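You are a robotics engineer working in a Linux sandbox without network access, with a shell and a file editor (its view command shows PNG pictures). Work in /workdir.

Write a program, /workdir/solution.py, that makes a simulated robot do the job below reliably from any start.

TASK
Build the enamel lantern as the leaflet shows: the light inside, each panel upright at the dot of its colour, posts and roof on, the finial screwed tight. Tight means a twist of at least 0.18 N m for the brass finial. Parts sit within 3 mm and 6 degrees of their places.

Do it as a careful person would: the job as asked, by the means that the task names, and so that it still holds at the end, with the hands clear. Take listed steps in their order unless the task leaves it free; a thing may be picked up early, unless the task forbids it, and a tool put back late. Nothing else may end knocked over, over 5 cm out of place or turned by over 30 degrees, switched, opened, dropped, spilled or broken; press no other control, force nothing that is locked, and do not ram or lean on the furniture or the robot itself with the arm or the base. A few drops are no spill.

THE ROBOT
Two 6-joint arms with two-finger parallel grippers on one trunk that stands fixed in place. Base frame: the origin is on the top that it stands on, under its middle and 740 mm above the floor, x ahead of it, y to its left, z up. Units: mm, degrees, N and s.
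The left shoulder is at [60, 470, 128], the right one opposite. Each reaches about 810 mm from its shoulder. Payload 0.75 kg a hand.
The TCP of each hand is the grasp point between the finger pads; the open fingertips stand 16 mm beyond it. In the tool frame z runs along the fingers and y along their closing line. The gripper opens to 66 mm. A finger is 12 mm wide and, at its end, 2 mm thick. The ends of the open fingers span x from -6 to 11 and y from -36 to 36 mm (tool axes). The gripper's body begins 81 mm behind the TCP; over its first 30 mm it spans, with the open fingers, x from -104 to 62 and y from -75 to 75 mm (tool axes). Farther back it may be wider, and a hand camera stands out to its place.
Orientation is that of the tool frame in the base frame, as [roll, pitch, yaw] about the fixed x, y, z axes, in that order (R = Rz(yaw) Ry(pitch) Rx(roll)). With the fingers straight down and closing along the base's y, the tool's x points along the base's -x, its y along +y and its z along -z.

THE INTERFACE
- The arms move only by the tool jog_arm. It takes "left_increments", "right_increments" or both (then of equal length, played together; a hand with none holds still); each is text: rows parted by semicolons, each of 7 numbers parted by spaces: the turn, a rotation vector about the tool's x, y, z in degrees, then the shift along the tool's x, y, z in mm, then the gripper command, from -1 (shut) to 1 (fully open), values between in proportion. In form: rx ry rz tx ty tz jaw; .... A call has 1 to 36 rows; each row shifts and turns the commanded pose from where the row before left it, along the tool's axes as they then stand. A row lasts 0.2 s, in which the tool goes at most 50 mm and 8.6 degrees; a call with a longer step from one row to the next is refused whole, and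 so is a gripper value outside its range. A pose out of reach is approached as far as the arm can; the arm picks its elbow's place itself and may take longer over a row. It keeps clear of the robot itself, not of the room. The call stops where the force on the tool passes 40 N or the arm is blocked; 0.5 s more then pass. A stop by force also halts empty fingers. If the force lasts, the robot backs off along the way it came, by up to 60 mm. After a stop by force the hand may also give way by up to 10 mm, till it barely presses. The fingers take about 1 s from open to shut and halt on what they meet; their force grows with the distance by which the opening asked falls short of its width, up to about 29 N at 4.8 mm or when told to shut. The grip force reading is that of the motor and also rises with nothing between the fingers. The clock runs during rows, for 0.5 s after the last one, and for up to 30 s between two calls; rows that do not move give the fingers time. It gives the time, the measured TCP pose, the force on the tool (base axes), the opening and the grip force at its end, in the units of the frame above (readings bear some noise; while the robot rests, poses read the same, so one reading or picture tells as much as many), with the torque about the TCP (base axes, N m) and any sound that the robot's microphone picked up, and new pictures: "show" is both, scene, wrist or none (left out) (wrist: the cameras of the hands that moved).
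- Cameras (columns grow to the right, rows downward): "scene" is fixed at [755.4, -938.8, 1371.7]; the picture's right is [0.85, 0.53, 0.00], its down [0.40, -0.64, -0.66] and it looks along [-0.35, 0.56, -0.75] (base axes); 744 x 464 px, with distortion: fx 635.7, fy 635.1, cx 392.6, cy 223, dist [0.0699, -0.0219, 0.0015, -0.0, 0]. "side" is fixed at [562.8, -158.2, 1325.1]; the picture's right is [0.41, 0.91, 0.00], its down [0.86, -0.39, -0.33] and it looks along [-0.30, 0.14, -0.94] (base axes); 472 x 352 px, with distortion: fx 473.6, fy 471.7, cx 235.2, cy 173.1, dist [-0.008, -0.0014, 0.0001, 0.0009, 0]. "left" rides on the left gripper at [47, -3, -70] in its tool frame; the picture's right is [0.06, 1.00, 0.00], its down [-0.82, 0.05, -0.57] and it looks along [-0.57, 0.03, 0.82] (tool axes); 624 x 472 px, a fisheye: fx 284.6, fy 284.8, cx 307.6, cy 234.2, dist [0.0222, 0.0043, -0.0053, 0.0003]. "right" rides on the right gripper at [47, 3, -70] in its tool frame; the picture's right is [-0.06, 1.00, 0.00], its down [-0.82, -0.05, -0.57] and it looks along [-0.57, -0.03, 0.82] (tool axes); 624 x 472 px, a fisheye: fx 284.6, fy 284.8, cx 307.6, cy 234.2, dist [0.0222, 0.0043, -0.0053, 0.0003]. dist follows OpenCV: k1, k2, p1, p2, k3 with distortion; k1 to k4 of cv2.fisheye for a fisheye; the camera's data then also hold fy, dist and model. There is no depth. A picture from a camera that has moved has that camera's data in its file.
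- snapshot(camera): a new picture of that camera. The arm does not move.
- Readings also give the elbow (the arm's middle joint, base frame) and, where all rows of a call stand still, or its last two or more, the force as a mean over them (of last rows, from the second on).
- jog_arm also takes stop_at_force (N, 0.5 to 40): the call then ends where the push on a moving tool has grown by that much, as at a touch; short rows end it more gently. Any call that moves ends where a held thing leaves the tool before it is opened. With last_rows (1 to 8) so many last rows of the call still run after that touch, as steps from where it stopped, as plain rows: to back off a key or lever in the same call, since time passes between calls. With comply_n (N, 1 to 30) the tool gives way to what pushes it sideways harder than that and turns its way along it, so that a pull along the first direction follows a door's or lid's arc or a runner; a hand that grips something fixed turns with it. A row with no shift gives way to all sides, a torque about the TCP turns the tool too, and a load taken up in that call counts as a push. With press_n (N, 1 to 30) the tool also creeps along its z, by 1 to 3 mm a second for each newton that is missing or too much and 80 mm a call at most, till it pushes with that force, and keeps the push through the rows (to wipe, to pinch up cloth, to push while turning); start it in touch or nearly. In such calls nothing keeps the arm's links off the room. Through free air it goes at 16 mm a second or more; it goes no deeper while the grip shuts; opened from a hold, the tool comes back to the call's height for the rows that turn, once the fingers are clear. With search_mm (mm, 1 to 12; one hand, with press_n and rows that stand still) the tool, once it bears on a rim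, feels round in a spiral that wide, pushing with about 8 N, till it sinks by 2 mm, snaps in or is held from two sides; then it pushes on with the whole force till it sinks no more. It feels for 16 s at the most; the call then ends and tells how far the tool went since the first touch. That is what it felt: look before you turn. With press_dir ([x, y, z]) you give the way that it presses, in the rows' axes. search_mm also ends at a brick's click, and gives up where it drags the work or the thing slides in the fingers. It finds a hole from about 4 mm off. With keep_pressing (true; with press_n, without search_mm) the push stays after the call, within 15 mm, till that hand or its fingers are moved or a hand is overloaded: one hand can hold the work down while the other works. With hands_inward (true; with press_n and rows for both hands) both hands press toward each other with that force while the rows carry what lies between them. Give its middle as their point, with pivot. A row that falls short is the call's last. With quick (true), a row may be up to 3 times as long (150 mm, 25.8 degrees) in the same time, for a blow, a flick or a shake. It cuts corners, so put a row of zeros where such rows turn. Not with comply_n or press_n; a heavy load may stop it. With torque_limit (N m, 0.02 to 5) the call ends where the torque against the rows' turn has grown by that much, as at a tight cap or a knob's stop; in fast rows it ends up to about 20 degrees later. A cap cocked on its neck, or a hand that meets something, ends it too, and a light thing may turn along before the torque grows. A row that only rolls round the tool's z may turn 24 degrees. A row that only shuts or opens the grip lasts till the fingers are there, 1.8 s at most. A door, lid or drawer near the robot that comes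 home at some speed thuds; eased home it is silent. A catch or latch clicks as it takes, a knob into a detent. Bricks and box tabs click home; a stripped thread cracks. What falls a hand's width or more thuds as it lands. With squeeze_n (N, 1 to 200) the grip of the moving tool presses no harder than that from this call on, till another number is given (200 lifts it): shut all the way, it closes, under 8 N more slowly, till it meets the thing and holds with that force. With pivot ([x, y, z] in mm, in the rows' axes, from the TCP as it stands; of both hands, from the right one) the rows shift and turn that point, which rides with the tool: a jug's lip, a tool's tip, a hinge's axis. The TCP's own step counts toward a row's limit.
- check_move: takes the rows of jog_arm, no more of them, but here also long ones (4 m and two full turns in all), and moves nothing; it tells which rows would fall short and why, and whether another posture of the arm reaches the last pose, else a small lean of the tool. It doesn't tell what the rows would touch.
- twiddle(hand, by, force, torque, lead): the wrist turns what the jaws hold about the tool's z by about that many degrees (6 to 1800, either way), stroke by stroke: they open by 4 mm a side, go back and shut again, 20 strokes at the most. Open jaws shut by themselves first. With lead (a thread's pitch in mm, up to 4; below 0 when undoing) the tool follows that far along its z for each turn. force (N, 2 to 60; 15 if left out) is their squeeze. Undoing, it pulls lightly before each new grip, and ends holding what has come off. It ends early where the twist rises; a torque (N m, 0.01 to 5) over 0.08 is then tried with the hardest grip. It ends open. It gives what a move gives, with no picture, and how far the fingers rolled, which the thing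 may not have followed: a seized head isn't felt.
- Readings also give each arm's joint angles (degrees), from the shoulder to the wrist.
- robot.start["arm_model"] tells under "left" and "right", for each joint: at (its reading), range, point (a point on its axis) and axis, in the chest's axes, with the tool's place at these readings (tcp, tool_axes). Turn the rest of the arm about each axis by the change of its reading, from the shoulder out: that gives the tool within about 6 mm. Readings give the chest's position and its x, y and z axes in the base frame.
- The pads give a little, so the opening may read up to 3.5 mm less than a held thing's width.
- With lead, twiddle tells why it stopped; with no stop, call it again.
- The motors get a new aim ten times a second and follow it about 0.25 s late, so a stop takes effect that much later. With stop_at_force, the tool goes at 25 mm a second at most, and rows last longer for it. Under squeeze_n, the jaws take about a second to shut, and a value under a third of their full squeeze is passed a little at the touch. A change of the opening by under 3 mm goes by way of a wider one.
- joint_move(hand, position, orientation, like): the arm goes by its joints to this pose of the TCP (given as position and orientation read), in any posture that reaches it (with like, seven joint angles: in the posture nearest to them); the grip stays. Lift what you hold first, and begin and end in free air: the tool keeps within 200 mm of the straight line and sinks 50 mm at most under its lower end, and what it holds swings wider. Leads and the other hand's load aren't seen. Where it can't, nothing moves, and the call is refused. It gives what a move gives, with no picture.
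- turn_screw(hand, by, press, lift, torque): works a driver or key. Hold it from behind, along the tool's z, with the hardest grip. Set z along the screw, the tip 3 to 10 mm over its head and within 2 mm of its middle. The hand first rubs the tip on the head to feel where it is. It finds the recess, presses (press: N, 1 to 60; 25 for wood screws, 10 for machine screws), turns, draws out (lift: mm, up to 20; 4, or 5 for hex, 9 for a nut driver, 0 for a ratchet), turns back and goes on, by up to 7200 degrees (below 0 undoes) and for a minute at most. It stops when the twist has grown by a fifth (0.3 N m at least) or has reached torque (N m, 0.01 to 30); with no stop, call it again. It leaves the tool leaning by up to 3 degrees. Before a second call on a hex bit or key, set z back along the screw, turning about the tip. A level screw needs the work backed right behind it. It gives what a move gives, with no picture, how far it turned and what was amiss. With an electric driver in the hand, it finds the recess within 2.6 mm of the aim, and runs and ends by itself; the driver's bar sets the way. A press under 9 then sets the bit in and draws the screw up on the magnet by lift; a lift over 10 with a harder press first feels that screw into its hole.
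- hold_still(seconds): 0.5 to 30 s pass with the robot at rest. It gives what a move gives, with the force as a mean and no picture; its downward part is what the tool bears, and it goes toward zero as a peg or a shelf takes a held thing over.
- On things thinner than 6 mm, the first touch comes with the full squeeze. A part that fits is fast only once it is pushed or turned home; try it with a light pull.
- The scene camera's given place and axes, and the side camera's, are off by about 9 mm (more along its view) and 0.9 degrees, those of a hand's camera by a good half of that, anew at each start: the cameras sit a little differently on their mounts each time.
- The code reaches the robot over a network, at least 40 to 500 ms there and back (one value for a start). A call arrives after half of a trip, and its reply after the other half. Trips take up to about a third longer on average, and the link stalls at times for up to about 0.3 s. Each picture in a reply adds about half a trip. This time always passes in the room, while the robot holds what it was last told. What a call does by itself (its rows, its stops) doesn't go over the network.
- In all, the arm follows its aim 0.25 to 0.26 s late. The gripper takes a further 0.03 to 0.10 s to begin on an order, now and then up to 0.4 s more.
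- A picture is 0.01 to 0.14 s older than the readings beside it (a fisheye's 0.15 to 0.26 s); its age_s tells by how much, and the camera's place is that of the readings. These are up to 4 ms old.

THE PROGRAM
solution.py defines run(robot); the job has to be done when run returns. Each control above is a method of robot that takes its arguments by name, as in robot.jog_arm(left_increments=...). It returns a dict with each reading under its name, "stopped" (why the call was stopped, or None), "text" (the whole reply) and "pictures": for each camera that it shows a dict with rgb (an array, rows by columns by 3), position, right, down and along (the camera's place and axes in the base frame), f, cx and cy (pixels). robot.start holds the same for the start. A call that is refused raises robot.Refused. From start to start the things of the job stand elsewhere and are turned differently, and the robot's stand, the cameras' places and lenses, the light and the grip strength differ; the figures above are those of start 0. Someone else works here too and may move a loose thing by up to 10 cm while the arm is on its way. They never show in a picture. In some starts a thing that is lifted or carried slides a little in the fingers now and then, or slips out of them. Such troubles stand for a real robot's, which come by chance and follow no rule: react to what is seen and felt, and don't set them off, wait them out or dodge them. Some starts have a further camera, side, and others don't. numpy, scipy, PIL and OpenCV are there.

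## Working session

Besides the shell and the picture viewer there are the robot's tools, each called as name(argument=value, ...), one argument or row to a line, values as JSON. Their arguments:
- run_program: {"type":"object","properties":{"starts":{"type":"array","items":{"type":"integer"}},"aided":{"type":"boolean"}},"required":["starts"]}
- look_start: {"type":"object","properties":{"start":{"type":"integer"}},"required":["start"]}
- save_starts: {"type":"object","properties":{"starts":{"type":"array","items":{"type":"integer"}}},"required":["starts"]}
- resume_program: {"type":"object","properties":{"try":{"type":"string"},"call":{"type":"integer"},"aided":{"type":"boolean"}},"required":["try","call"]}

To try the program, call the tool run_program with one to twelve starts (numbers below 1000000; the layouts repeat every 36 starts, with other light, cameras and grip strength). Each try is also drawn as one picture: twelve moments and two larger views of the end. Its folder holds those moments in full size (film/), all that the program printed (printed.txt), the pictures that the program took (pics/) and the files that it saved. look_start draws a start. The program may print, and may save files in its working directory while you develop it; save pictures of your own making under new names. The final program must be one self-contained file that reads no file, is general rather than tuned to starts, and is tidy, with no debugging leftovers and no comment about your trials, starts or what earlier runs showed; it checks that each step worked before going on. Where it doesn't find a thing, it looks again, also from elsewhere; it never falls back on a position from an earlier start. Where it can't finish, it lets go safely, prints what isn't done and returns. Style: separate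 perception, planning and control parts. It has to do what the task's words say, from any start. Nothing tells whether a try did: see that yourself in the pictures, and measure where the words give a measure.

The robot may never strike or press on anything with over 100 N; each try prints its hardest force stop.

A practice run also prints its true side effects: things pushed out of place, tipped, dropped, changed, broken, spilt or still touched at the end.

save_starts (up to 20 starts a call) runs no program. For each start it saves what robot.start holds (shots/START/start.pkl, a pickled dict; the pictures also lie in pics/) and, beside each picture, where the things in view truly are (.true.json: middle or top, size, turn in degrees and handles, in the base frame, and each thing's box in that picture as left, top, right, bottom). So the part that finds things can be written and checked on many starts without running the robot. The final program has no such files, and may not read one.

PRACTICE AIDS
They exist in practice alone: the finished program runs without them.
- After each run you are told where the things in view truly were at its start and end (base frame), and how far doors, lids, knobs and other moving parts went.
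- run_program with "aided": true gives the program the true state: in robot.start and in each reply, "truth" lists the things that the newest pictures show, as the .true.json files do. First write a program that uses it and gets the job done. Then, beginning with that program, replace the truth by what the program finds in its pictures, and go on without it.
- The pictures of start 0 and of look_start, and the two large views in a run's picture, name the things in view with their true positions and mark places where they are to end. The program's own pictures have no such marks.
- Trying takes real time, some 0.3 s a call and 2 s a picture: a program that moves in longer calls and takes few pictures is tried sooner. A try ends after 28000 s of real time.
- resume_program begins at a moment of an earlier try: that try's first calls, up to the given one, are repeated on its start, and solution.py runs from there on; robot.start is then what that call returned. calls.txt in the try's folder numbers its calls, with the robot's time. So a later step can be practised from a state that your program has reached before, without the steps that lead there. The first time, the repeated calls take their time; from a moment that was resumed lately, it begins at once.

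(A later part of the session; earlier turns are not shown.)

```bash
cd /workdir; cat src/60_control.py src/70_survey.py
```

```text
# ----------------------------------------------------------------------------------------------
# Control
# ----------------------------------------------------------------------------------------------

# How far each joint trails its command because of friction.
PLAY = np.array([0.4, 0.8, 0.45, 0.25, 0.3, 0.4])
SWING = np.array([0.6, 0.5, 0.5, 0.6, 0.6, 0.8])


class Hand:
    """Drives one arm through lists of joint readings, making up for the joints' friction."""

    def __init__(self, robot, side):
        self.robot, self.side = robot, side
        self.arm = Arm(side, robot.start)
        self.read(robot.start)
        self.aim = self.joints  # the readings that the present command should lead to
        self.slack = np.zeros(6)  # which way each joint trails, from -1 to 1
        self.asked_opening = FULL_OPENING
        self.thing, self.held = None, None  # what is in the fingers, and its pose in the tool frame

    def read(self, reply):
        self.reply = reply
        self.joints = self.arm.drawn_joints(self.arm.read_pose(reply))
        self.opening = reply[self.side + "_opening"]

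    @property
    def pose(self):
        return self.arm.pose(self.joints)

    @property
    def wrist(self):
        """The last joint's angle, counted about the tool's z axis."""
        return self.arm.sign * self.aim[5]

    @property
    def twisting(self):
        """The torque with which the motor turns the tool about its z axis."""
        return -self.pose[:3, 2] @ self.reply[self.side + "_ft_torque"]

    @property
    def loaded(self):
        """Whether the opening is that of the thing which should be in the fingers."""
        return self.thing is not None and abs(self.opening - self.thing.part.width + 1) < 4

    def router(self, world):
        if self.thing is None:
            return Router(self.arm, world.obstacles(), self.asked_opening)
        return carrier(self.arm, world, self.thing, self.held)

    def view(self):
        """The picture that came with the last reply."""
        return View(self.arm, self.joints, self.opening, self.reply["pictures"][self.side])

    def rows(self, path):
        rows, before = [], self.arm.drawn_pose(self.aim + PLAY * self.slack)
        for joints in path:
            self.slack = np.clip(self.slack + (joints - self.aim) / 0.08, -1, 1)
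            self.aim = joints
            pose = self.arm.drawn_pose(joints + PLAY * self.slack)
            rows.append(np.r_[twist(inv(before) @ pose), self.asked_opening / FULL_OPENING * 2 - 1])
            before = pose
        return np.array(rows)

    def play(self, path, heed=1.0, look=False, **options):
        """Goes through the readings, one a row.  Later moves make up for the share `heed` of the miss
        at the end: all of it after a long move, half after a repeated one, none after a touch."""
        aim, slack = self.aim, self.slack
        rows = self.rows([*path, *[path[-1]] * 5] if look else path)
        if norm(rows[:, :3], axis=1).max() > 8.5 or norm(rows[:, 3:6], axis=1).max() > 49:
            options["quick"] = True
        for first in range(0, len(rows), 36):
            if look and first + 36 >= len(rows):
                options["show"] = "wrist"
            text = ";".join(" ".join(f"{value:.4f}" for value in row) for row in rows[first:first + 36])
            try:
                self.read(self.robot.jog_arm(**{self.side + "_increments": text}, **options))
            except self.robot.Refused as refusal:
                self.aim, self.slack = self.joints if first else aim, slack
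                raise Trouble(f"the {self.side} arm does not move: {refusal}") from refusal
            if self.reply["stopped"]:
                self.aim, self.slack = self.joints, np.zeros(6)
                raise Stop(f"the {self.side} arm {self.reply['stopped']}")
        self.aim = self.aim + heed * (self.joints - self.aim)
        return self.view() if look else None

    def paced(self, leg, speed=1.0):
        """Rows along a leg that begin and end gently."""
        leg = np.array(leg)
        length = sum(rows_needed(self.arm, a, b) for a, b in zip(leg, leg[1:])) / speed
        count = int(np.ceil(length + min(2, 2 * np.sqrt(length))))
        pace = np.minimum(np.minimum(np.arange(count) + 1, count - np.arange(count)), 3)
        at = np.cumsum(pace) / pace.sum() * (len(leg) - 1)
        return list(np.array([np.interp(at, np.arange(len(leg)), column) for column in leg.T]).T)

    def travel(self, router, goal, speed=1.0, look=False):
        legs = router.any_route(self.joints, goal)
        if legs is None:
            raise Trouble(f"there is no free way for the {self.side} arm")
        return self.play([joints for leg in legs for joints in self.paced(leg, speed)], look=look)

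    def reach(self, pose):
        joints = self.arm.joints(pose, spare=-4)
        if joints is None:
            raise Trouble(f"the {self.side} arm does not reach that far")
        return joints

    def line(self, start, poses, pitch):
        """Rows from these readings straight through the poses, about pitch apart."""
        path = [start]
        for pose in poses:
            step = twist(inv(self.arm.pose(path[-1])) @ pose)
            leg = straight(self.arm, path[-1], pose, int(max(norm(step[3:]), 3 * norm(step[:3])) / pitch) + 1)
            if leg is None:
                raise Trouble(f"the {self.side} arm does not reach that far")
            path += leg[1:]
        return path[1:]

    def slide(self, poses, pitch, **options):
        return self.play(self.line(self.aim, poses, pitch), **options)

    def run_in(self, poses, back=(), **options):
        """Goes by way of `back` to the first pose, swings out a little and comes slowly through the
        rest.  Each joint so arrives from one side, and friction acts the same on every try."""
        first = self.reach(poses[0])
        ahead = self.line(first, poses[1:], 2.5)
        way = np.where(ahead[len(ahead) // 2] - first < -0.1, -1, 1)
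        swing = [first - part * SWING * way for part in (0.5, 1, 1, 0.67, 0.33, 0)]
        return self.play(self.line(self.aim, [*back, poses[0]], 7) + swing + ahead, **options)

    def arrive(self, router, pose):
        """Travels to a pose and comes the last of the way slowly from above; returns the view there."""
        goal = self.reach(pose)
        above = self.arm.joints(shifted(pose, 10 * Z), spare=-3)
        if above is None or router.clearance(above) < min(router.clearance(goal), 4):
            return self.travel(router, goal, look=True)
        self.travel(router, above)
        return self.run_in([self.arm.pose(above), pose], look=True)

    def rise(self, height, **options):
        """Goes straight up by that much, or as far as the arm reaches."""
        start = self.pose
        while height > 3 and self.arm.joints(shifted(start, height * Z), spare=-3) is None:
            height -= 3
        return self.slide([shifted(start, height * Z)], 5, **options)

    def sink(self, depth, pitch):
        """Lowers the command by that much, whether the hand can follow or not."""
        self.slide([shifted(self.arm.pose(self.aim), -depth * Z)], pitch, heed=0)

    def roll(self, angle, pace, about=np.zeros(3), advance=0.0, **options):
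        """Turns the hand about a line along its fingers through a point in the tool frame."""
        start = self.arm.pose(self.aim) @ frame(position=about)
        path = [self.reach(start @ spun(part * angle) @ frame(position=part * advance * Z - about))
                for part in np.linspace(0, 1, int(abs(angle) / pace) + 2)[1:]]
        self.play(path, heed=0, **options)

    def spread(self):
        """Lets empty fingers open fully with the next move, which clears the camera's view."""
        if self.thing is None:
            self.asked_opening = FULL_OPENING

    def set_opening(self, opening):
        self.asked_opening = min(opening, FULL_OPENING)
        self.play([self.aim], heed=0)


class Surveyor:
    """Takes the cameras round and keeps the world up to date with what they see."""
    HALVES = {"right": ((-60, -440), (360, 40)), "left": ((-60, -40), (360, 440))}
    KIT = ((ANY_PANEL, 6, "right"), (POST, 6, "left"), (ROOF, 1, "left"), (LIGHT, 1, "right"), (FINIAL, 1, "right"))

    def __init__(self, hands, world):
        self.hands, self.world = hands, world
        self.hand = hands["left"]  # the one at work; the other is out of its way
        self.overviews = {}

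    def use(self, side):
        if self.hand.side != side:
            self.park()
            self.hand = self.hands[side]
        return self.hand

    def arms(self):
        """Both arms, the one at work first."""
        return sorted((hand.arm for hand in self.hands.values()), key=lambda arm: arm is not self.hand.arm)

    def park(self):
        self.hand.travel(self.hand.router(self.world), self.hand.arm.rest)

    def visit(self, postures):
        hand, router = self.hand, self.hand.router(self.world)
        if not postures:
            raise Trouble(f"the {hand.side} camera finds no place to look from")
        return [hand.travel(router, joints, look=True) for joints in tour(hand.joints, postures)]

    def look_round(self, target, distance, count, **angles):
        """Views of a point from so many sides."""
        self.hand.spread()
        return self.visit(viewpoints(self.hand.router(self.world), self.hand.joints, target, distance, count, **angles))

    def look_over(self, side, xs=(110, 240)):
        """Takes new views of this half of the table."""
        hand = self.use(side)
        hand.spread()
        router = Router(hand.arm, [TABLE, *FIXTURES, World.UNSEEN], FULL_OPENING)
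        self.overviews[side] = self.visit([joints for x in xs for joints in viewpoints(
            router, hand.joints, np.array([x, -245.0 * hand.arm.sign, 50]), 330, 3, leans=(-20, 0, 20))])

    def glimpse_base(self):
        """Finds the bare base roughly: the view that shows it, and its pose there."""
        for target in np.array([(230, 0, 20), (170, 60, 20), (280, -60, 20), (170, -60, 20), (280, 60, 20)], float):
            view, = self.look_round(target, 330, 1, leans=(0, 15))
            fit = spot_base(view, target, 150)
            if fit:
                return view, fit.pose
        raise Trouble("the base is nowhere to be seen")

    def sight_base(self, side):
        """Looks at the bare base from several sides, which also shows where the camera sits on the
        hand.  Returns the views that show the base, each with its fit."""
        hand = self.use(side)
        first, pose = self.glimpse_base()
        options = [first.joints] + look_options(hand.router(self.world), np.r_[pose[:2, 3], 20], 325)
        views = [first] + self.visit(spread_out(options, np.array(options) * [3, 1, 1, 1.5, 1, 0.5], 6)[1:])
        if not calibrate_mount(hand.arm, views):
            raise Trouble(f"the {side} camera does not show its fingers clearly")
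        found = [(view, fit) for view in views if (fit := spot_base(view, pose[:3, 3], 70))]
        if len(found) < 4:
            raise Trouble(f"the {side} camera does not show the base clearly")
        return found

    def calibrate(self):
        """Finds the errors of both arms, the base and its dots, and takes the first overviews."""
        found = []
        for side in self.hands:
            found += self.sight_base(side)
            self.look_over(side)
        views, fits = zip(*found)
        arms = [hand.arm for hand in self.hands.values()]
        pose, errors = calibrate_arms(arms, views, fits)
        log('cal', errors, twist(pose))
        if any(np.median([error for error, view in zip(errors, views) if view.arm is arm]) > 5 for arm in arms):
            raise Trouble("the views of the base do not agree")
        self.world.set_base(pose)
        self.world.dots = deal_colours(self.dot_shares(views))
        for view in itertools.chain(*self.overviews.values()):
            view.refresh()

    def dot_shares(self, views):
        pose = self.world.base_pose
        blockers = [BASE.rod.moved(pose), *self.world.thing_solids()]
        return np.array([colour_shares(carry(pose, BASE.dot(k)), Z, views, blockers) for k in range(6)])

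    def seek(self, part, count, side, stances):
        """The poses of so many parts that are not yet accounted for.  Looks on this side first, and
        takes more overviews, from other places, where those at hand do not do."""
        poses, sides = [], sorted(self.hands, key=lambda other: other != side)
        for xs, side in itertools.product(((110, 240), (170, 290)), sides):
            if xs != (110, 240) or side not in self.overviews:
                self.look_over(side, xs)
            known = self.world.solids() + [solid.moved(pose) for pose in poses for solid in part.solids]
            poses += find_parts(part, count - len(poses), self.overviews[side], stances, *self.HALVES[side], known)
            if len(poses) == count:
                return poses
        raise Trouble(f"a {part.name} is nowhere to be seen")

    def take_stock(self):
        world = self.world
        world.things = []
        for part, count, side in self.KIT:
            world.things += [Thing(part, pose) for pose in self.seek(part, count, side, part.rests())]
        views, panels = [*itertools.chain(*self.overviews.values())], world.loose(ANY_PANEL)
        shares = [colour_shares(carry(panel.pose, panel.part.enamel), panel.pose[:3, 0], views, world.solids(panel))
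                  for panel in panels]
        for panel, colour in zip(panels, deal_colours(shares)):
            panel.part = PANELS[colour]
        world.clutter = [thing.part.holder.moved(thing.pose) for thing in world.things if thing.part.holder]
        world.spots = plain_spots(views, world.solids())
        log('stock', world.dots, *[f"\n   {t} {t.middle} {t.pose[:3, 2]}" for t in world.things])

    def nearer_side(self, point):
        return min(self.hands, key=lambda side: norm(self.hands[side].arm.shoulder - point) + 60 * (side != self.hand.side))

    def inspect(self, thing, span):
        """Looks from near by and from three sides for a thing that may lie any way round."""
        part, middle = thing.part, thing.middle
        self.use(self.nearer_side(middle))
        views = self.look_round(middle, 145 + 2 * part.solids[0].half.max(), 3, leans=(-25, 0, 20), rolls=(-25, 0, 25))
        pose = find_stance(part, middle, span, views, self.world.solids(thing))
        if pose is not None:
            thing.pose, thing.lost = pose, False
        log('inspect', thing, pose is not None, thing.middle, thing.pose[:3, 2])

    def locate(self, thing):
        """Finds a thing near where it was last seen, else anywhere on the table."""
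        thing.lost = True
        self.inspect(thing, 45)
        if thing.lost:
            self.overviews = {}
            part = thing.part
            thing.pose, = self.seek(part, 1, self.nearer_side(thing.middle), part.rests(fallen=True))
            self.inspect(thing, 30)
        if thing.lost:
            raise Trouble(f"the {thing} cannot be made out")

    def see_base(self, view):
        """Finds the base anew, so that it is known as this hand sees it here."""
        world, load = self.world, self.hand.thing
        if load is not None and load.part is LIGHT:  # it hides the rod, which is what shows the tilt
            tilt, prior = 0.05, world.base_pose
        else:
            tilt, prior = 0.4, levelled(world.base_pose)
        fit = fit_edges(BASE, world.base_pose, [view], [tilt, tilt, 1, 3, 3, 2], (9, *WIDE), world.thing_solids(),
                        prior=prior)
        note('base', view, BASE, fit.pose)
        log('  base', fit.share, fit.support, fit.sought, twist(inv(world.base_pose) @ fit.pose))
        if fit.confirms:
            world.set_base(fit.pose)
        return fit

    def see_roof(self, view, roof):
        fit = fit_edges(ROOF, roof.pose, [view], [0.5, 0.5, 2, 3, 3, 2], (9, *WIDE), self.world.thing_solids(roof))
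        note('roof', view, ROOF, fit.pose)
        log('  roof', fit.share, fit.support, fit.sought, twist(inv(roof.pose) @ fit.pose))
        return fit

    def see_lantern(self, view):
        """Finds the lantern anew from above: by its base, or by its roof once that is on.  Where too
        little of it shows, it is taken to be where it was."""
        world, roof = self.world, self.world.roof
        fit = self.see_roof(view, roof) if roof else self.see_base(view)
        if fit.refutes:
            raise Trouble("the lantern is not where it was")
        if roof and fit.confirms:
            world.set_base(shifted(world.base_pose, fit.pose[:3, 3] - roof.pose[:3, 3]))
            world.set_seat(roof, fit.pose)

    def find_lantern(self):
        """Finds the lantern again where it may have been pushed."""
        world, hand, roof = self.world, self.hand, self.world.roof
        shape, pose = (ROOF, roof.pose) if roof else (BASE, world.base_pose)
        riders = [] if roof else world.riders()
        for distance in (300, 350):
            views = self.look_round(pose[:3, 3] + 40 * Z, distance, 2, leans=(-30, -15, 0))
            for view in reversed(views):
                load = [solid.moved(view.tool @ hand.held) for solid in hand.thing.part.solids] if hand.thing else []
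                found = find_pushed(shape, pose, view, riders, load)
                log('find lantern', None if found is None else twist(inv(pose) @ found))
                if found is not None:
                    world.set_base(found @ inv(pose) @ world.base_pose)
                    return None if roof else self.turn_by_dots(views)
        raise Trouble("the base is nowhere to be seen")

    def turn_by_dots(self, views):
        """Gives the base, which looks the same every 60 degrees, the turn that its dots show."""
        world, shares = self.world, self.dot_shares(views)
        columns = [ENAMELS.index(colour) for colour in world.dots]
        sixths = max(range(-2, 4), key=lambda k: np.roll(shares, -k, 0)[range(6), columns].sum() - 0.3 * abs(k))
        world.set_base(world.base_pose @ spun(60 * sixths))

    def look_sides(self):
        return self.look_round(carry(self.world.base_pose, 85 * Z), 250, 3, leans=(-35, -20), rolls=(-10, 0, 10))

    def lean_scores(self, view):
        world = self.world
        return np.array([lean_scores(panel.part, panel.pose, view, world.solids(panel))
                         for panel in world.fitted(Panel)]).reshape(-1, len(LEANS))

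    def audit(self):
        """Looks the open lantern over and returns the panels that lean.  Parts that are gone count as lost."""
        world, leans, reds = self.world, 0, 0
        panels, posts = world.fitted(Panel), world.fitted(Post)
        for view in self.look_sides():
            if self.see_base(view).confirms:
                leans += self.lean_scores(view)
                reds += np.array([presence(POST, post.pose, view, world.solids(post)) for post in posts])
        if not np.any(leans):
            raise Trouble("the lantern is not where it was")
        log('leans', [(int(bearing(p.pose[:3, 3] - world.base_pose[:3, 3]) % 360), float(LEANS[s.argmax()] * np.sign(p.seat[:3, 0] @ p.seat[:3, 3])), round(float(s.max()), 1)) for p, s in zip(panels, leans)], 'reds', reds.T)
        gone = [post for post, (red, shown) in zip(posts, reds) if shown > 0.5 and red < 0.25 * shown]
        gone += [panel for panel, scores in zip(panels, leans) if scores.max() < 0.6]
        for thing in gone:
            thing.seat, thing.lost = None, True
        if gone:
            raise Trouble(f"a {gone[0]} is gone from the lantern")
        return [panel for panel, scores in zip(panels, leans) if abs(LEANS[scores.argmax()]) > 1.4]

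    def audit_roofed(self):
        """Finds how the roof sits, and returns the panels that plainly lean under it.  Only the near
        side shows there, so both cameras go round."""
        world, roof, leans, shifts = self.world, self.world.roof, 0, []
        roof.seat = spun(bearing(roof.seat[:3, 0])) @ frame(position=ROOF.SEAT * Z)
        for arm in self.arms():
            self.use(arm.side)
            for view in self.look_sides():
                fit = fit_edges(Roofed(world.riders()), levelled(world.base_pose), [view], [0.4, 0.4, 1, 3, 3, 2],
                                (9, *WIDE))
                if fit.confirms:
                    world.set_base(fit.pose)
                    leans += self.lean_scores(view)
                    shifts += roof_shift(view, world.base_pose, roof.seat, world.thing_solids())
        if not shifts:
            raise Trouble("the lantern is not where it was")
        world.set_seat(roof, roof.pose @ motion(np.median(shifts, 0)))
        margins = leans[:, np.abs(LEANS) > 3].max(1) - leans[:, np.abs(LEANS) < 2].max(1)
        log('roofed', margins, len(shifts), twist(roof.seat) - [0, 0, 0, 0, 0, ROOF.SEAT], wrapped(bearing(roof.seat[:3, 0]), 60))
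        return [panel for panel, margin in zip(world.fitted(Panel), margins) if margin > 0.4]
```

```bash
cd /workdir; cat src/40_perception.py
```

```text
# ----------------------------------------------------------------------------------------------
# Perception
# ----------------------------------------------------------------------------------------------

def sample(image, pixels):
    """The image's values at pixels given as an array of rows by columns by 2."""
    return cv2.remap(image, pixels.astype(np.float32), None, cv2.INTER_LINEAR, borderMode=cv2.BORDER_REPLICATE)


def hue_within(hue, low, high, soft):
    return ramp(abs(wrapped(hue - (low + high) / 2)), (high - low) / 2 + soft, (high - low) / 2)


# How much a pixel looks like each material, from its hue, saturation and value.
COLOURS = {
    "brass": lambda h, s, v: hue_within(h, 30, 62, 8) * ramp(s, 0.3, 0.5) * ramp(v, 0.15, 0.3),
    "gleam": lambda h, s, v: ramp(v - cv2.GaussianBlur(v, (0, 0), 3), -0.02, 0.12),
    "grey": lambda h, s, v: np.maximum(ramp(s, 0.22, 0.12), ramp(v, 0.3, 0.2)),
    "red": lambda h, s, v: hue_within(h, -14, 12, 8) * ramp(s, 0.25, 0.45) * ramp(v, 0.1, 0.2),
    "lacquer": lambda h, s, v: hue_within(h, -14, 8, 14) * ramp(s, 0.3, 0.55) * ramp(v, 0.03, 0.08),
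    "blue": lambda h, s, v: hue_within(h, 215, 260, 12) * ramp(s, 0.25, 0.45) * ramp(v, 0.05, 0.12),
    "teal": lambda h, s, v: hue_within(h, 158, 195, 10) * ramp(s, 0.35, 0.6) * ramp(v, 0.05, 0.12),
    "cream": lambda h, s, v: hue_within(h, 33, 65, 10) * ramp(s, 0.55, 0.42) * ramp(s, 0.03, 0.1) * ramp(v, 0.4, 0.55),
    "pale": lambda h, s, v: ramp(s, 0.5, 0.38) * ramp(v, 0.5, 0.68) * (1 - hue_within(h, 100, 180, 20) * ramp(s, 0.1, 0.2)),
    "yellow": lambda h, s, v: hue_within(h, 38, 62, 8) * ramp(s, 0.2, 0.4) * ramp(v, 0.12, 0.25),
    "enamel": lambda h, s, v: np.max([COLOURS[name](h, s, v) for name in ("brass", "blue", "teal")], 0),
}
ENAMELS = tuple(PANELS)
LEANS = sorted(np.arange(-8, 8.1, 0.25), key=abs)


class View:
    """A hand camera's picture and where it was taken."""

    def __init__(self, arm, joints, opening, picture):
        self.arm, self.joints, self.opening = arm, joints, opening
        self.rgb = np.asarray(picture["rgb"], np.float32)
        self.focal = np.array([picture["f"], picture["fy"]])
        self.centre = np.array([picture["cx"], picture["cy"]])
        self.distortion = np.r_[np.asarray(picture["dist"])[::-1], 1]
        self.colours = {}
        self.refresh()

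    def refresh(self):
        """Takes over the arm's present calibration."""
        self.tool = self.arm.pose(self.joints)
        self.camera = self.tool @ self.arm.mount
        self.eye = self.camera[:3, 3]
        blind = np.ones(self.rgb.shape[:2], np.uint8)
        cv2.circle(blind, tuple(map(int, self.centre)), int(1.14 * self.focal[0]), 0, -1)
        blind[[0, -1]] = blind[:, [0, -1]] = 1
        self.field = 1 - cv2.dilate(blind, np.ones((9, 9))).astype(np.float32)
        for outline in Fingers(self.opening).outlines():
            cv2.fillPoly(blind, [np.round(self.project(carry(self.tool, outline))).astype(np.int32)], 1)
        self.clear = 1 - cv2.dilate(blind, np.ones((9, 9))).astype(np.float32)

    def project(self, points):
        seen = (points - self.eye) @ self.camera[:3, :3]
        radius = np.hypot(seen[..., 0], seen[..., 1]) + 1e-9
        angle = np.minimum(np.arctan2(radius, seen[..., 2]), 1.7)
        scale = angle * np.polyval(self.distortion, angle * angle) / radius
        return seen[..., :2] * scale[..., None] * self.focal + self.centre

    def shows(self, points, blockers=()):
        """Which points are in the picture and hidden neither by a finger nor by these solids."""
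        pixels = self.project(points)[None]
        between = abs((points - self.tool[:3, 3]) @ self.tool[:3, 1]) < self.opening / 2 + 2
        shown = np.where(between, sample(self.field, pixels)[0], sample(self.clear, pixels)[0]) > 0.5
        for solid in blockers:
            shown &= ~solid.hides(self.eye, points)
        return shown

    def edges_of(self, shape, pose, blockers):
        edges = shape.edges(carry(inv(pose), self.eye))
        return edges.where(self.shows(carry(pose, edges.points), blockers)) if len(edges.points) else edges

    def colour(self, name):
        if name not in self.colours:
            smooth = cv2.GaussianBlur(self.rgb / 255, (0, 0), 0.7)
            hsv = cv2.split(cv2.cvtColor(smooth, cv2.COLOR_RGB2HSV))
            self.colours[name] = COLOURS[name](*hsv).astype(np.float32)
        return self.colours[name]

    def normals(self, edges, pose):
        """The edges' pixels, and the outward normals there."""
        pixels = self.project(carry(pose, edges.points))
        along = unit(self.project(carry(pose, edges.points + 0.05 * edges.along)) - pixels)
        outward = self.project(carry(pose, edges.points + 0.05 * edges.outward)) - pixels
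        normals = along[:, ::-1] * [-1, 1]
        return pixels, normals * np.where((normals * outward).sum(1) < 0, -1, 1)[:, None]

    def find_edges(self, edges, pixels, normals, reach):
        """Seeks an edge along each normal: how far off it lies in pixels, and its contrast."""
        step, span = 0.25, 3
        offsets = np.arange(-reach - 1, reach + 1.01, step)
        across = normals[:, None, ::-1] * [-1, 1]
        line = pixels[:, None] + offsets[:, None] * normals[:, None]
        profile = sum(cv2.remap(self.rgb, (line + k * across).astype(np.float32), None, cv2.INTER_CUBIC,
                                borderMode=cv2.BORDER_REPLICATE) for k in (-1, 0, 1)) / 3
        drop = edges.drop((profile[:, :-2 * span] - profile[:, 2 * span:]).swapaxes(0, 1)).T
        offsets = offsets[span:-span]
        middle = drop[:, 1:-1]
        peaks = np.where((middle >= drop[:, :-2]) & (middle > drop[:, 2:]), middle, 0)
        best = (peaks * np.exp(-0.5 * (offsets[1:-1] / (0.8 * reach)) ** 2)).argmax(1)
        rows = np.arange(len(best))
        before, at, after = (drop[rows, best + k] for k in range(3))
        fine = np.clip(0.5 * (before - after) / np.minimum(before - 2 * at + after, -1e-6), -1, 1)
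        return offsets[best + 1] + step * fine, peaks[rows, best]


class Fit(namedtuple("Fit", "pose sought share support information")):
    """sought: the number of edge samples in view; share: the part of them that were found where the
    pose puts them; support: their number, weighed by how sharp and how near they are; information:
    the inverse covariance of the pose's twist about the pivot."""

    @property
    def confirms(self):
        return self.share > 0.45 and self.support > 15

    @property
    def refutes(self):
        return self.share < 0.35 and self.sought > 60


WIDE = (7, 5, 4, 3, 2, 1.5, 1.5)  # how far from a shape its edges are sought, round by round, in pixels


def fit_edges(shape, guess, views, spread, reaches=WIDE, blockers=(), pivot=None, prior=None, masked=True):
    """Moves a shape from the guess till its edges lie on those in the views.

    The pose is expected to differ from the prior (else the guess) by a twist of about `spread`, in
    the frame `pivot` (else its own)."""
    prior = guess if prior is None else prior
    pivot = prior if pivot is None else pivot
    inner = inv(pivot) @ prior
    state = twist(inv(pivot) @ guess @ inv(inner))
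    information = stiffness = np.diag(1 / np.square(spread))
    noise = 0.5 if len(views) == 1 else 1.0
    errors, sought = np.zeros(0), 0
    for step, reach in enumerate(reaches):
        pose = pivot @ motion(state) @ inner
        if step in (0, 3):
            shown = [view.edges_of(shape, pose, blockers) if masked else shape.edges(None) for view in views]
        matches, sought = [], sum(len(edges.points) for edges in shown)
        for view, edges in zip(views, shown):
            if len(edges.points):
                pixels, normals = view.normals(edges, pose)
                offsets, contrast = view.find_edges(edges, pixels, normals, reach)
                good = contrast > 9
                matches.append((view, edges.points[good], (pixels + offsets[:, None] * normals)[good],
                                normals[good], ramp(contrast[good], 0, 35)))
        if not sum(len(match[1]) for match in matches):
            return Fit(pose, sought, 0.0, 0, stiffness)

        moved = np.array([pivot @ motion(state + nudge) @ inner for nudge in 0.01 * np.eye(7, 6, -1)])
        misses = np.hstack([((view.project(carry_each(moved, points)) - pixels) * normals).sum(2)
                            for view, points, pixels, normals, _ in matches])
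        errors, slopes = misses[0], (misses[1:] - misses[0]).T / 0.01
        trust = np.concatenate([match[4] for match in matches])
        change = np.zeros(6)
        for scale in (0.6, 0.4, 0.3, 0.25, 0.25):
            weights = trust / (1 + ((errors + slopes @ change) / (2 * noise * scale * reach)) ** 2) / noise ** 2
            information = slopes.T @ (weights[:, None] * slopes) + stiffness
            change = -np.linalg.solve(information, slopes.T @ (weights * errors) + stiffness @ state)
        state, errors = state + change, errors + slopes @ change
    support = trust @ np.exp(-0.5 * (errors / noise) ** 2)
    share = (abs(errors) < 1.5 * noise).sum() / sought
    return Fit(pivot @ motion(state) @ inner, sought, share, support, information)


def search(marks, views, stances, low, high, step=2.5, known=(), count=4, apart=10):
    """The best places for a shape's marks between two corners (x, y), as a list of poses.

    Each stance is a pose at x = y = 0.  The outlines of the known solids are left out of the pictures."""
    margin = int(max(norm(carry(stance, points)[:, :2], axis=1).max()
                     for stance in stances for _, _, points in marks) / step) + 2
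    xs, ys = (np.arange(a - margin * step, b + (margin + 1) * step, step) for a, b in zip(low, high))
    cells = np.stack(np.meshgrid(xs, ys, [0.0], indexing="ij"), -1)[:, :, 0]
    size = len(xs) - 2 * margin, len(ys) - 2 * margin
    masks = [uncovered(view, known) for view in views]
    names = sorted({name for name, _, _ in marks})
    layers = {}

    def layer(level):
        if level not in layers:
            pixels = [view.project(cells + level * step * Z) for view in views]
            seen = [sample(mask, p) for mask, p in zip(masks, pixels)]
            total = np.maximum(sum(seen), min(2, len(views)))
            layers[level] = {name: sum(s * sample(view.colour(name), p)
                                       for view, p, s in zip(views, pixels, seen)) / total for name in names}
        return layers[level]

    scores = np.zeros((len(stances), *size), np.float32)
    for score, stance in zip(scores, stances):
        for name, weight, points in marks:
            places = np.round(carry(stance, points) / step).astype(int) + [margin, margin, 0]
            score += weight / len(places) * sum(layer(k)[name][i:i + size[0], j:j + size[1]] for i, j, k in places)
    cells, found = cells[margin:-margin, margin:-margin], []
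    while len(found) < count and scores.max() > 0:
        index, i, j = np.unravel_index(scores.argmax(), scores.shape)
        found.append(shifted(stances[index], cells[i, j]))
        near = norm(cells - cells[i, j], axis=2) < apart
        for score, stance in zip(scores, stances):
            if angle_between(stance[:3, 2], stances[index][:3, 2]) < 20:
                score[near] = 0
    return found


def marks_score(marks, poses, views, masks):
    """For each pose of a shape, how well the views show the colours that mark it."""
    scores = np.zeros(len(poses))
    for name, weight, points in marks:
        pixels = [view.project(carry_each(poses, points)) for view in views]
        seen = [sample(mask, p) for mask, p in zip(masks, pixels)]
        shown = sum(s * sample(view.colour(name), p) for view, p, s in zip(views, pixels, seen))
        scores += weight * (shown / np.maximum(sum(seen), min(2, len(views)))).mean(1)
    return scores


def picture_score(panel, poses, view):
    """For each pose, how well the view correlates with the picture on the panel's near face."""
    behind = ((view.eye - poses[:, :3, 3]) * poses[:, :3, 0]).sum(1) < 0
    faces = np.where(behind[:, None, None], poses @ spun(180), poses)
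    opponents = np.array([[0.4, 1, 0.6], [0.4, -1, 0.6], [0.4, 0, -1.2]], np.float32)
    seen = sample(view.rgb, view.project(carry_each(faces, panel.FACE))).reshape(-1, *panel.picture.shape)
    seen, painted, scores = seen @ opponents, panel.picture[None] @ opponents, 0
    for axes in ((1, 2), 1):  # against the whole face's mean colour, and against each row's
        a, b = (values - values.mean(axes, keepdims=True) for values in (seen, painted))
        scores += 0.5 * (a * b).sum((1, 2, 3)) / np.sqrt((a * a).sum((1, 2, 3)) * (b * b).sum() + 1e3)
    return scores


def outline_score(shape, poses, view, blockers):
    """For each of some poses near the first, how much sharper the view is across the edges than along them."""
    edges = view.edges_of(shape, poses[0], blockers)
    if not len(edges.points):
        return np.zeros(len(poses))
    normals, pixels = view.normals(edges, poses[0])[1], view.project(carry_each(poses, edges.points))
    across, along = (sample(view.rgb, pixels - step) - sample(view.rgb, pixels + step)
                     for step in (normals, normals[:, ::-1] * [-1, 1]))
    drop = edges.drop(across) - 0.7 * norm(along, axis=2)
    return (drop / (abs(drop) + 25)).mean(1)


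def shake(score, centre, width, rounds):
    """Shakes a twist, less and less, toward where it scores best: (score, twist)."""
    chance, scatter = np.random.default_rng(0), np.diag(np.square(width))
    for _ in range(rounds):
        trials = np.vstack([centre, chance.multivariate_normal(centre, scatter, 160)])
        scores = score(trials)
        best = np.argsort(scores)[-16:]
        steps, centre = trials[best] - centre, trials[best].mean(0)
        scatter = 0.25 * scatter + 0.9 * np.cov(steps.T) + 0.1 * steps.T @ steps / len(steps)
    return scores[best].mean(), centre


def polish(shape, pose, views, spread, known=()):
    """Moves a pose to where the shape's marks score best: (score, pose)."""
    masks = [uncovered(view, known) for view in views]
    pivot, inner = pose @ frame(position=shape.middle), frame(position=-shape.middle)
    score, best = shake(lambda trials: marks_score(shape.marks, pivot @ motions(trials) @ inner, views, masks)
                        - 0.004 * ((trials / spread) ** 2).sum(1), np.zeros(6), spread, 10)
    return score, pivot @ motion(best) @ inner


# colours and outline tell, from 0 to about 1, how much what is seen there looks like the part.
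Sighting = namedtuple("Sighting", "pose colours outline")


def track(part, guess, view, spread, pivot=None, blockers=()):
    """Finds a part in one view, where it has moved from the guess by a twist of about `spread` in the
    frame `pivot` (else about its middle)."""
    spread = np.array(spread, float)
    pivot = guess @ frame(position=part.middle) if pivot is None else pivot
    inner, weight = inv(pivot) @ guess, 0.3 if part.picture is None else 1.0
    marks, foot = (shown_marks(marks, guess, view, blockers)
                   for marks in (part.marks, part.foot_marks(carry(inv(guess), view.eye))))

    def colours(poses):
        if part.picture is None:
            return marks_score(marks, poses, [view], [view.field])
        return picture_score(part, poses, view)

    def likeness(poses):
        return weight * colours(poses) + marks_score(foot, poses, [view], [view.field])

    def score(trials):
        poses = pivot @ motions(trials) @ inner
        return (likeness(poses) + 1.5 * outline_score(part, poses, view, blockers)
                - 0.05 * np.log1p(((5 * trials / (spread + 3)) ** 2).sum(1)) - 0.01 * ((trials / spread) ** 2).sum(1))

    trials = np.random.default_rng(0).normal(0, spread, (600, 6))
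    scores, starts = likeness(pivot @ motions(trials) @ inner), [np.zeros(6)]
    for _ in range(2):
        starts.append(trials[scores.argmax()])
        scores[norm((trials - starts[-1]) / (spread + 1), axis=1) < 0.8] = -1
    width = np.minimum(spread, 0.7 + spread / 5)
    rough = max((shake(score, start, width, 5) for start in starts), key=lambda found: found[0])[1]
    pose = pivot @ motion(shake(score, rough, width / 3, 3)[1]) @ inner
    pose = fit_edges(part, pose, [view], np.minimum(spread, 0.7), (2, 1.5, 1.5), blockers, pivot).pose
    return Sighting(pose, colours(pose[None])[0], 1.5 * outline_score(part, pose[None], view, blockers)[0])


def uncovered(view, solids):
    """The part of a view that shows neither the fingers nor these solids."""
    mask = view.clear.copy()
    for solid in solids:
        hull = cv2.convexHull(np.round(view.project(solid.outline())).astype(np.int32))
        cv2.fillConvexPoly(mask, hull, 0)
        cv2.polylines(mask, [hull], True, 0, 3)
    return mask


def try_place(part, pose, views, known, slop):
    """Refines a place where a part may be: how well it then matches the views, and its pose."""
    score, rough = polish(part, pose, views, slop, known)
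    if score < 0.4:
        return 0, pose
    fit = fit_edges(part, rough, views, slop, (9, 6, 4, 3, 2, 1.5), known, rough @ frame(position=part.middle))
    sound = fit.share > 0.35 and angle_between(fit.pose[:3, 2], rough[:3, 2]) < 35
    return score + fit.share if sound else 0, fit.pose


def find_parts(part, count, views, stances, low, high, known):
    """The poses of up to so many parts that the known solids do not account for."""
    found, before = [], -1
    while before < len(found) < count:
        before = len(found)
        for pose in search(part.marks, views, stances, low, high, 3.0, known, count + 5, 0.7 * part.width):
            if len(found) < count and all(solid.distance(carry(pose, part.middle)) > 5 for solid in known):
                slop = part.slop if pose[2, 2] > 0.99 else loose_slop(part)
                match, pose = try_place(part, pose, views, known, slop)
                if match > 1:
                    found.append(pose)
                    known = known + [solid.moved(pose) for solid in part.solids]
    return found


def loose_slop(part):
    return np.maximum(part.slop, (8, 8, 0, 4, 4, 4))


def tumble(part, pose, views, known):
    """The best fit of a round part about the middle of this pose, with its axis tried in many directions."""
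    middle = frame(position=part.middle)

    def fits(guesses, reaches):
        return sorted((fit_edges(part, guess, views, part.slop, reaches, known, guess @ middle) for guess in guesses),
                      key=lambda fit: -fit.support)

    tilts = np.degrees(np.arccos(np.linspace(1, -0.43, 60)))
    rough = fits([frame(turn(137.5 * k * Z) @ turn(tilt * Y), carry(pose, part.middle)) @ inv(middle)
                  for k, tilt in enumerate(tilts)], (8, 6, 4, 3))
    return fits([fit.pose for fit in rough[:6]], (6, 4, 3, 2, 1.5, 1.5))[0]


def find_stance(part, near, span, views, known):
    """The pose of a part that may lie any way round, within a span of a point; None if the views show none."""
    poses = search(part.marks, views, part.rests(fallen=True), near[:2] - span, near[:2] + span, known=known, count=12)
    match, pose = max((try_place(part, pose, views, known, loose_slop(part)) for pose in poses),
                      key=lambda tried: tried[0], default=(0, None))
    if match >= 1 and part.topples:
        fit = tumble(part, pose, views, known)
        log('  tumble', fit.share, fit.support)
        match, pose = 2 * fit.share, fit.pose
    if match < 1:
        return None
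    middle = frame(position=part.middle)
    if part.picture is not None:
        both = np.array([pose, pose @ middle @ spun(180, X) @ inv(middle)])
        pose = both[sum(picture_score(part, both, view) for view in views).argmax()]
    if pose[2, 2] > 0 and norm(pose[:2, 2]) * part.height < 5:
        return levelled(pose @ middle) @ inv(middle)
    return pose


def find_pushed(shape, pose, view, riders, known):
    """The pose of the base or the roof, which may have been pushed along the table with the parts
    that ride on it, each given with its pose on the shape; None if the view does not show it."""
    def fit_at(guess):
        blockers = known + [solid.moved(guess @ seat) for part, seat in riders for solid in part.solids]
        return fit_edges(shape, guess, [view], [0.4, 0.4, 3, 4, 4, 2], (5, 4, 3, 3, 2, 1.5, 1.5), blockers)

    place = pose[:3, 3] * [1, 1, 0]
    stances = [shifted(pose @ spun(yaw), -place) for yaw in range(-28, 30, 4)]
    marks = shape.marks + [(name, weight / 4, carry(seat, points)) for part, seat in riders if part is POST
                           for name, weight, points in part.marks]
    guesses = [pose, *search(marks, [view], stances, place[:2] - 120, place[:2] + 120, 2.0, known, count=8)]
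    fit = max(map(fit_at, guesses), key=lambda fit: fit.share * fit.support)
    return fit.pose if fit.share > 0.56 and fit.support > 40 else None


def plain_spots(views, known):
    """Points on the table round which the views show one even surface."""
    spots = grid(range(60, 331, 30), range(-390, 391, 30), [0])
    discs = spots[:, None] + rings((8, 16, 24), (TRAY_TOP / 2,), 16)
    unevenness = []
    for view in views:
        pixels = view.project(discs)
        seen = np.log(sample(cv2.GaussianBlur(view.rgb, (0, 0), 1.5), pixels) + 20)
        shown = sample(uncovered(view, known), pixels).min(1) > 0.5
        unevenness.append(np.where(shown, np.ptp(seen, axis=1).max(1), np.inf))
    return spots[np.sort(unevenness, axis=0)[1] < 0.22]


def colour_shares(points, facing, views, blockers):
    """How much these points on a flat face, with this normal, look like each of the enamel's colours."""
    total, weight = np.zeros(len(ENAMELS)), 1e-6
    for view in views:
        shown = view.shows(points, blockers) * ramp(abs(unit(view.eye - points) @ facing), 0.15, 0.6)
        total += [shown @ sample(view.colour(name), view.project(points)[None])[0] for name in ENAMELS]
        weight += shown.sum()
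    return total / weight


def deal_colours(shares):
    """Names the colour of each row of shares so that no colour comes more than twice."""
    rows, columns = linear_sum_assignment(np.repeat(shares, 2, axis=1), maximize=True)
    return [ENAMELS[column // 2] for column in columns]


def squared(part, held):
    """A part's pose in the tool frame as the shut fingers leave it: centred and flat on the pads."""
    pads = carry(inv(held), PAD)
    across = held[:3, 1] if isinstance(part, Panel) else unit(Y - held[1, 2] * held[:3, 2])
    across = across * np.sign(across[1])
    rotation = turn(unit(np.cross(across, Y)) * angle_between(across, Y)) @ held[:3, :3]
    position = PAD - rotation @ pads
    return frame(rotation, position * [1, 0, 1])


def shown_marks(marks, pose, view, blockers):
    """Those marks of a part at this pose that the view shows."""
    marks = [(name, weight, points[view.shows(carry(pose, points), blockers)]) for name, weight, points in marks]
    return [mark for mark in marks if len(mark[2])]


def presence(part, pose, view, blockers):
    """How much the view shows of a part's own colour at this pose, and how much of it is in view."""
    name, _, points = part.marks[0]
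    points = carry(pose, points)
    shown = view.shows(points, blockers)
    return np.array([shown @ sample(view.colour(name), view.project(points)[None])[0], shown.sum()]) / len(points)


def lean_scores(panel, pose, view, blockers):
    """For each of LEANS, how well the view shows the panel leaning by that much in its slot."""
    hinge = frame(position=panel.entry / 2 * Z)
    poses = np.array([pose @ hinge @ spun(lean, Y) @ inv(hinge) for lean in LEANS])
    shown = view.shows(carry(pose, panel.enamel), blockers).mean()
    return ramp(shown, 0.1, 0.5) * (0.5 * picture_score(panel, poses, view)
                                    + 1.5 * outline_score(panel, poses, view, blockers))


def roof_shift(view, base_pose, seat, blockers):
    """The twist by which the roof is off its seat, in a list that is empty unless the view shows roof and base."""
    base = fit_edges(BASE, base_pose, [view], [0.2, 0.2, 2, 1, 1, 2], WIDE[2:], blockers)
    roof = fit_edges(ROOF, base_pose @ seat, [view], [0.5, 0.5, 3, 1, 1, 2], WIDE[1:])
    return [twist(inv(base.pose @ seat) @ roof.pose)] if base.confirms and roof.confirms else []


def sight_mount(view):
    """The camera's place on the hand, as the outline of the fingers in this view tells it."""
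    fingers = Fingers(view.opening)
    edges = fingers.edges(None)
    shade = cv2.GaussianBlur(np.log(view.rgb.mean(2) + 15), (0, 0), 1.5)
    normals = view.normals(edges, view.tool)[1]
    offset = np.zeros(3)
    for step, steps in ((2.0, (7, 7, 13)), (0.6, (3, 3, 4))):
        lattice = np.array(list(itertools.product(*(range(-n, n + 1) for n in steps))))
        trials = offset + step * lattice @ view.arm.mount[:3, :3].T
        pixels = view.project(carry(view.tool, edges.points + trials[:, None]))
        rise = sample(shade, pixels + 2 * normals) - sample(shade, pixels - 2 * normals)
        offset = trials[np.clip(rise, -1, 1).mean(1).argmax()]
    pivot = shifted(view.camera, view.tool[:3, :3] @ offset)
    found = fit_edges(fingers, view.tool @ frame(position=offset), [view], [0.3] * 3 + [3] * 3,
                      pivot=pivot, masked=False)
    return found._replace(pose=inv(found.pose) @ view.camera)


def calibrate_mount(arm, views):
    """Sets the camera's place on the hand from the views that show the fingers well; tells if any does."""
    fits = [sight_mount(view) for view in views]
    good = [twist(inv(arm.mount) @ fit.pose) for fit in fits if fit.share > 0.6]
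    if good:
        arm.mount = arm.mount @ motion(np.median(good, 0))
        for view in views:
            view.refresh()
    return bool(good)


def calibrate_arms(arms, views, fits):
    """Sets the arms' errors so that all views show one base standing on the table.

    Returns that base's pose and how far each view is from it, in standard deviations."""
    mounts = [arm.mount for arm in arms]
    base = levelled(fits[0].pose)
    base[2, 3] = 0
    for floor in (0.7, 0.09, 0.09):
        seen = [inv(view.camera) @ nearest_turn(fit.pose, base, 60) for view, fit in zip(views, fits)]
        noise = np.diag(np.square([floor, floor, 0.06, 0.3, 0.3, 0.35]))
        whitening = [inv(np.linalg.cholesky(inv(fit.information) + noise)) for fit in fits]
        base, errors = adjust_arms(arms, mounts, base, list(zip(views, seen, whitening)))
        for view in views:
            view.refresh()
        fits = [fit_edges(Base(), base, [view], [1, 1, 1, 3, 3, 3]) for view in views]
    return base, errors


def adjust_arms(arms, mounts, base, sightings):
    """The least-squares step of calibrate_arms."""
    spread = np.array([1.5, 0.7, 0.5, 2.5, 1.2, 4, 4, 4, 3, 0.15, 0.15, 0.15, 0.5, 0.5, 0.8])

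    def apply(values):
        for arm, mount, own in zip(arms, mounts, values[3:].reshape(len(arms), -1) * spread):
            arm.offsets, arm.shift, arm.mount = own[:6], own[6:9], mount @ motion(own[9:])
        return base @ motion([0, 0, *values[:3], 0])

    def misses(values):
        moved = apply(values)
        return np.array([whitening @ twist(inv(view.arm.pose(view.joints) @ view.arm.mount @ pose) @ moved)
                         for view, pose, whitening in sightings])

    values = np.zeros(3 + len(arms) * len(spread))
    for loss in ("linear", "soft_l1", "cauchy"):
        values = least_squares(lambda v: np.r_[misses(v).ravel(), v[3:]], values, loss=loss, f_scale=2.5,
                               max_nfev=8).x
    errors = norm(misses(values), axis=1)
    return apply(values), errors


def spot_base(view, around, span):
    """Seeks the bare base within a span of a point, with an arm not yet calibrated: a fit, or None."""
    base = Base(with_rod=False)
    stances = [shifted(spun(yaw), z * Z) for yaw in range(0, 60, 4) for z in (-15, 0, 15)]
    for pose in search(base.marks, [view], stances, around[:2] - span, around[:2] + span, 2.0, count=5):
        pose = polish(base, pose, [view], [4, 4, 2, 3, 3, 6])[1]
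        fit = fit_edges(base, pose, [view], [4, 4, 4, 10, 10, 10], (4, 3, 3, 2, 2, 1.5, 1.5))
        if fit.share > 0.7 and fit.support > 110:
            return fit
    return None


def nearest_turn(pose, to, period):
    """The pose, turned about its z axis by whole periods to lie as near as can be to another."""
    apart = bearing((inv(pose) @ to)[:3, 0])
    return pose @ spun(apart - wrapped(apart, period))
```

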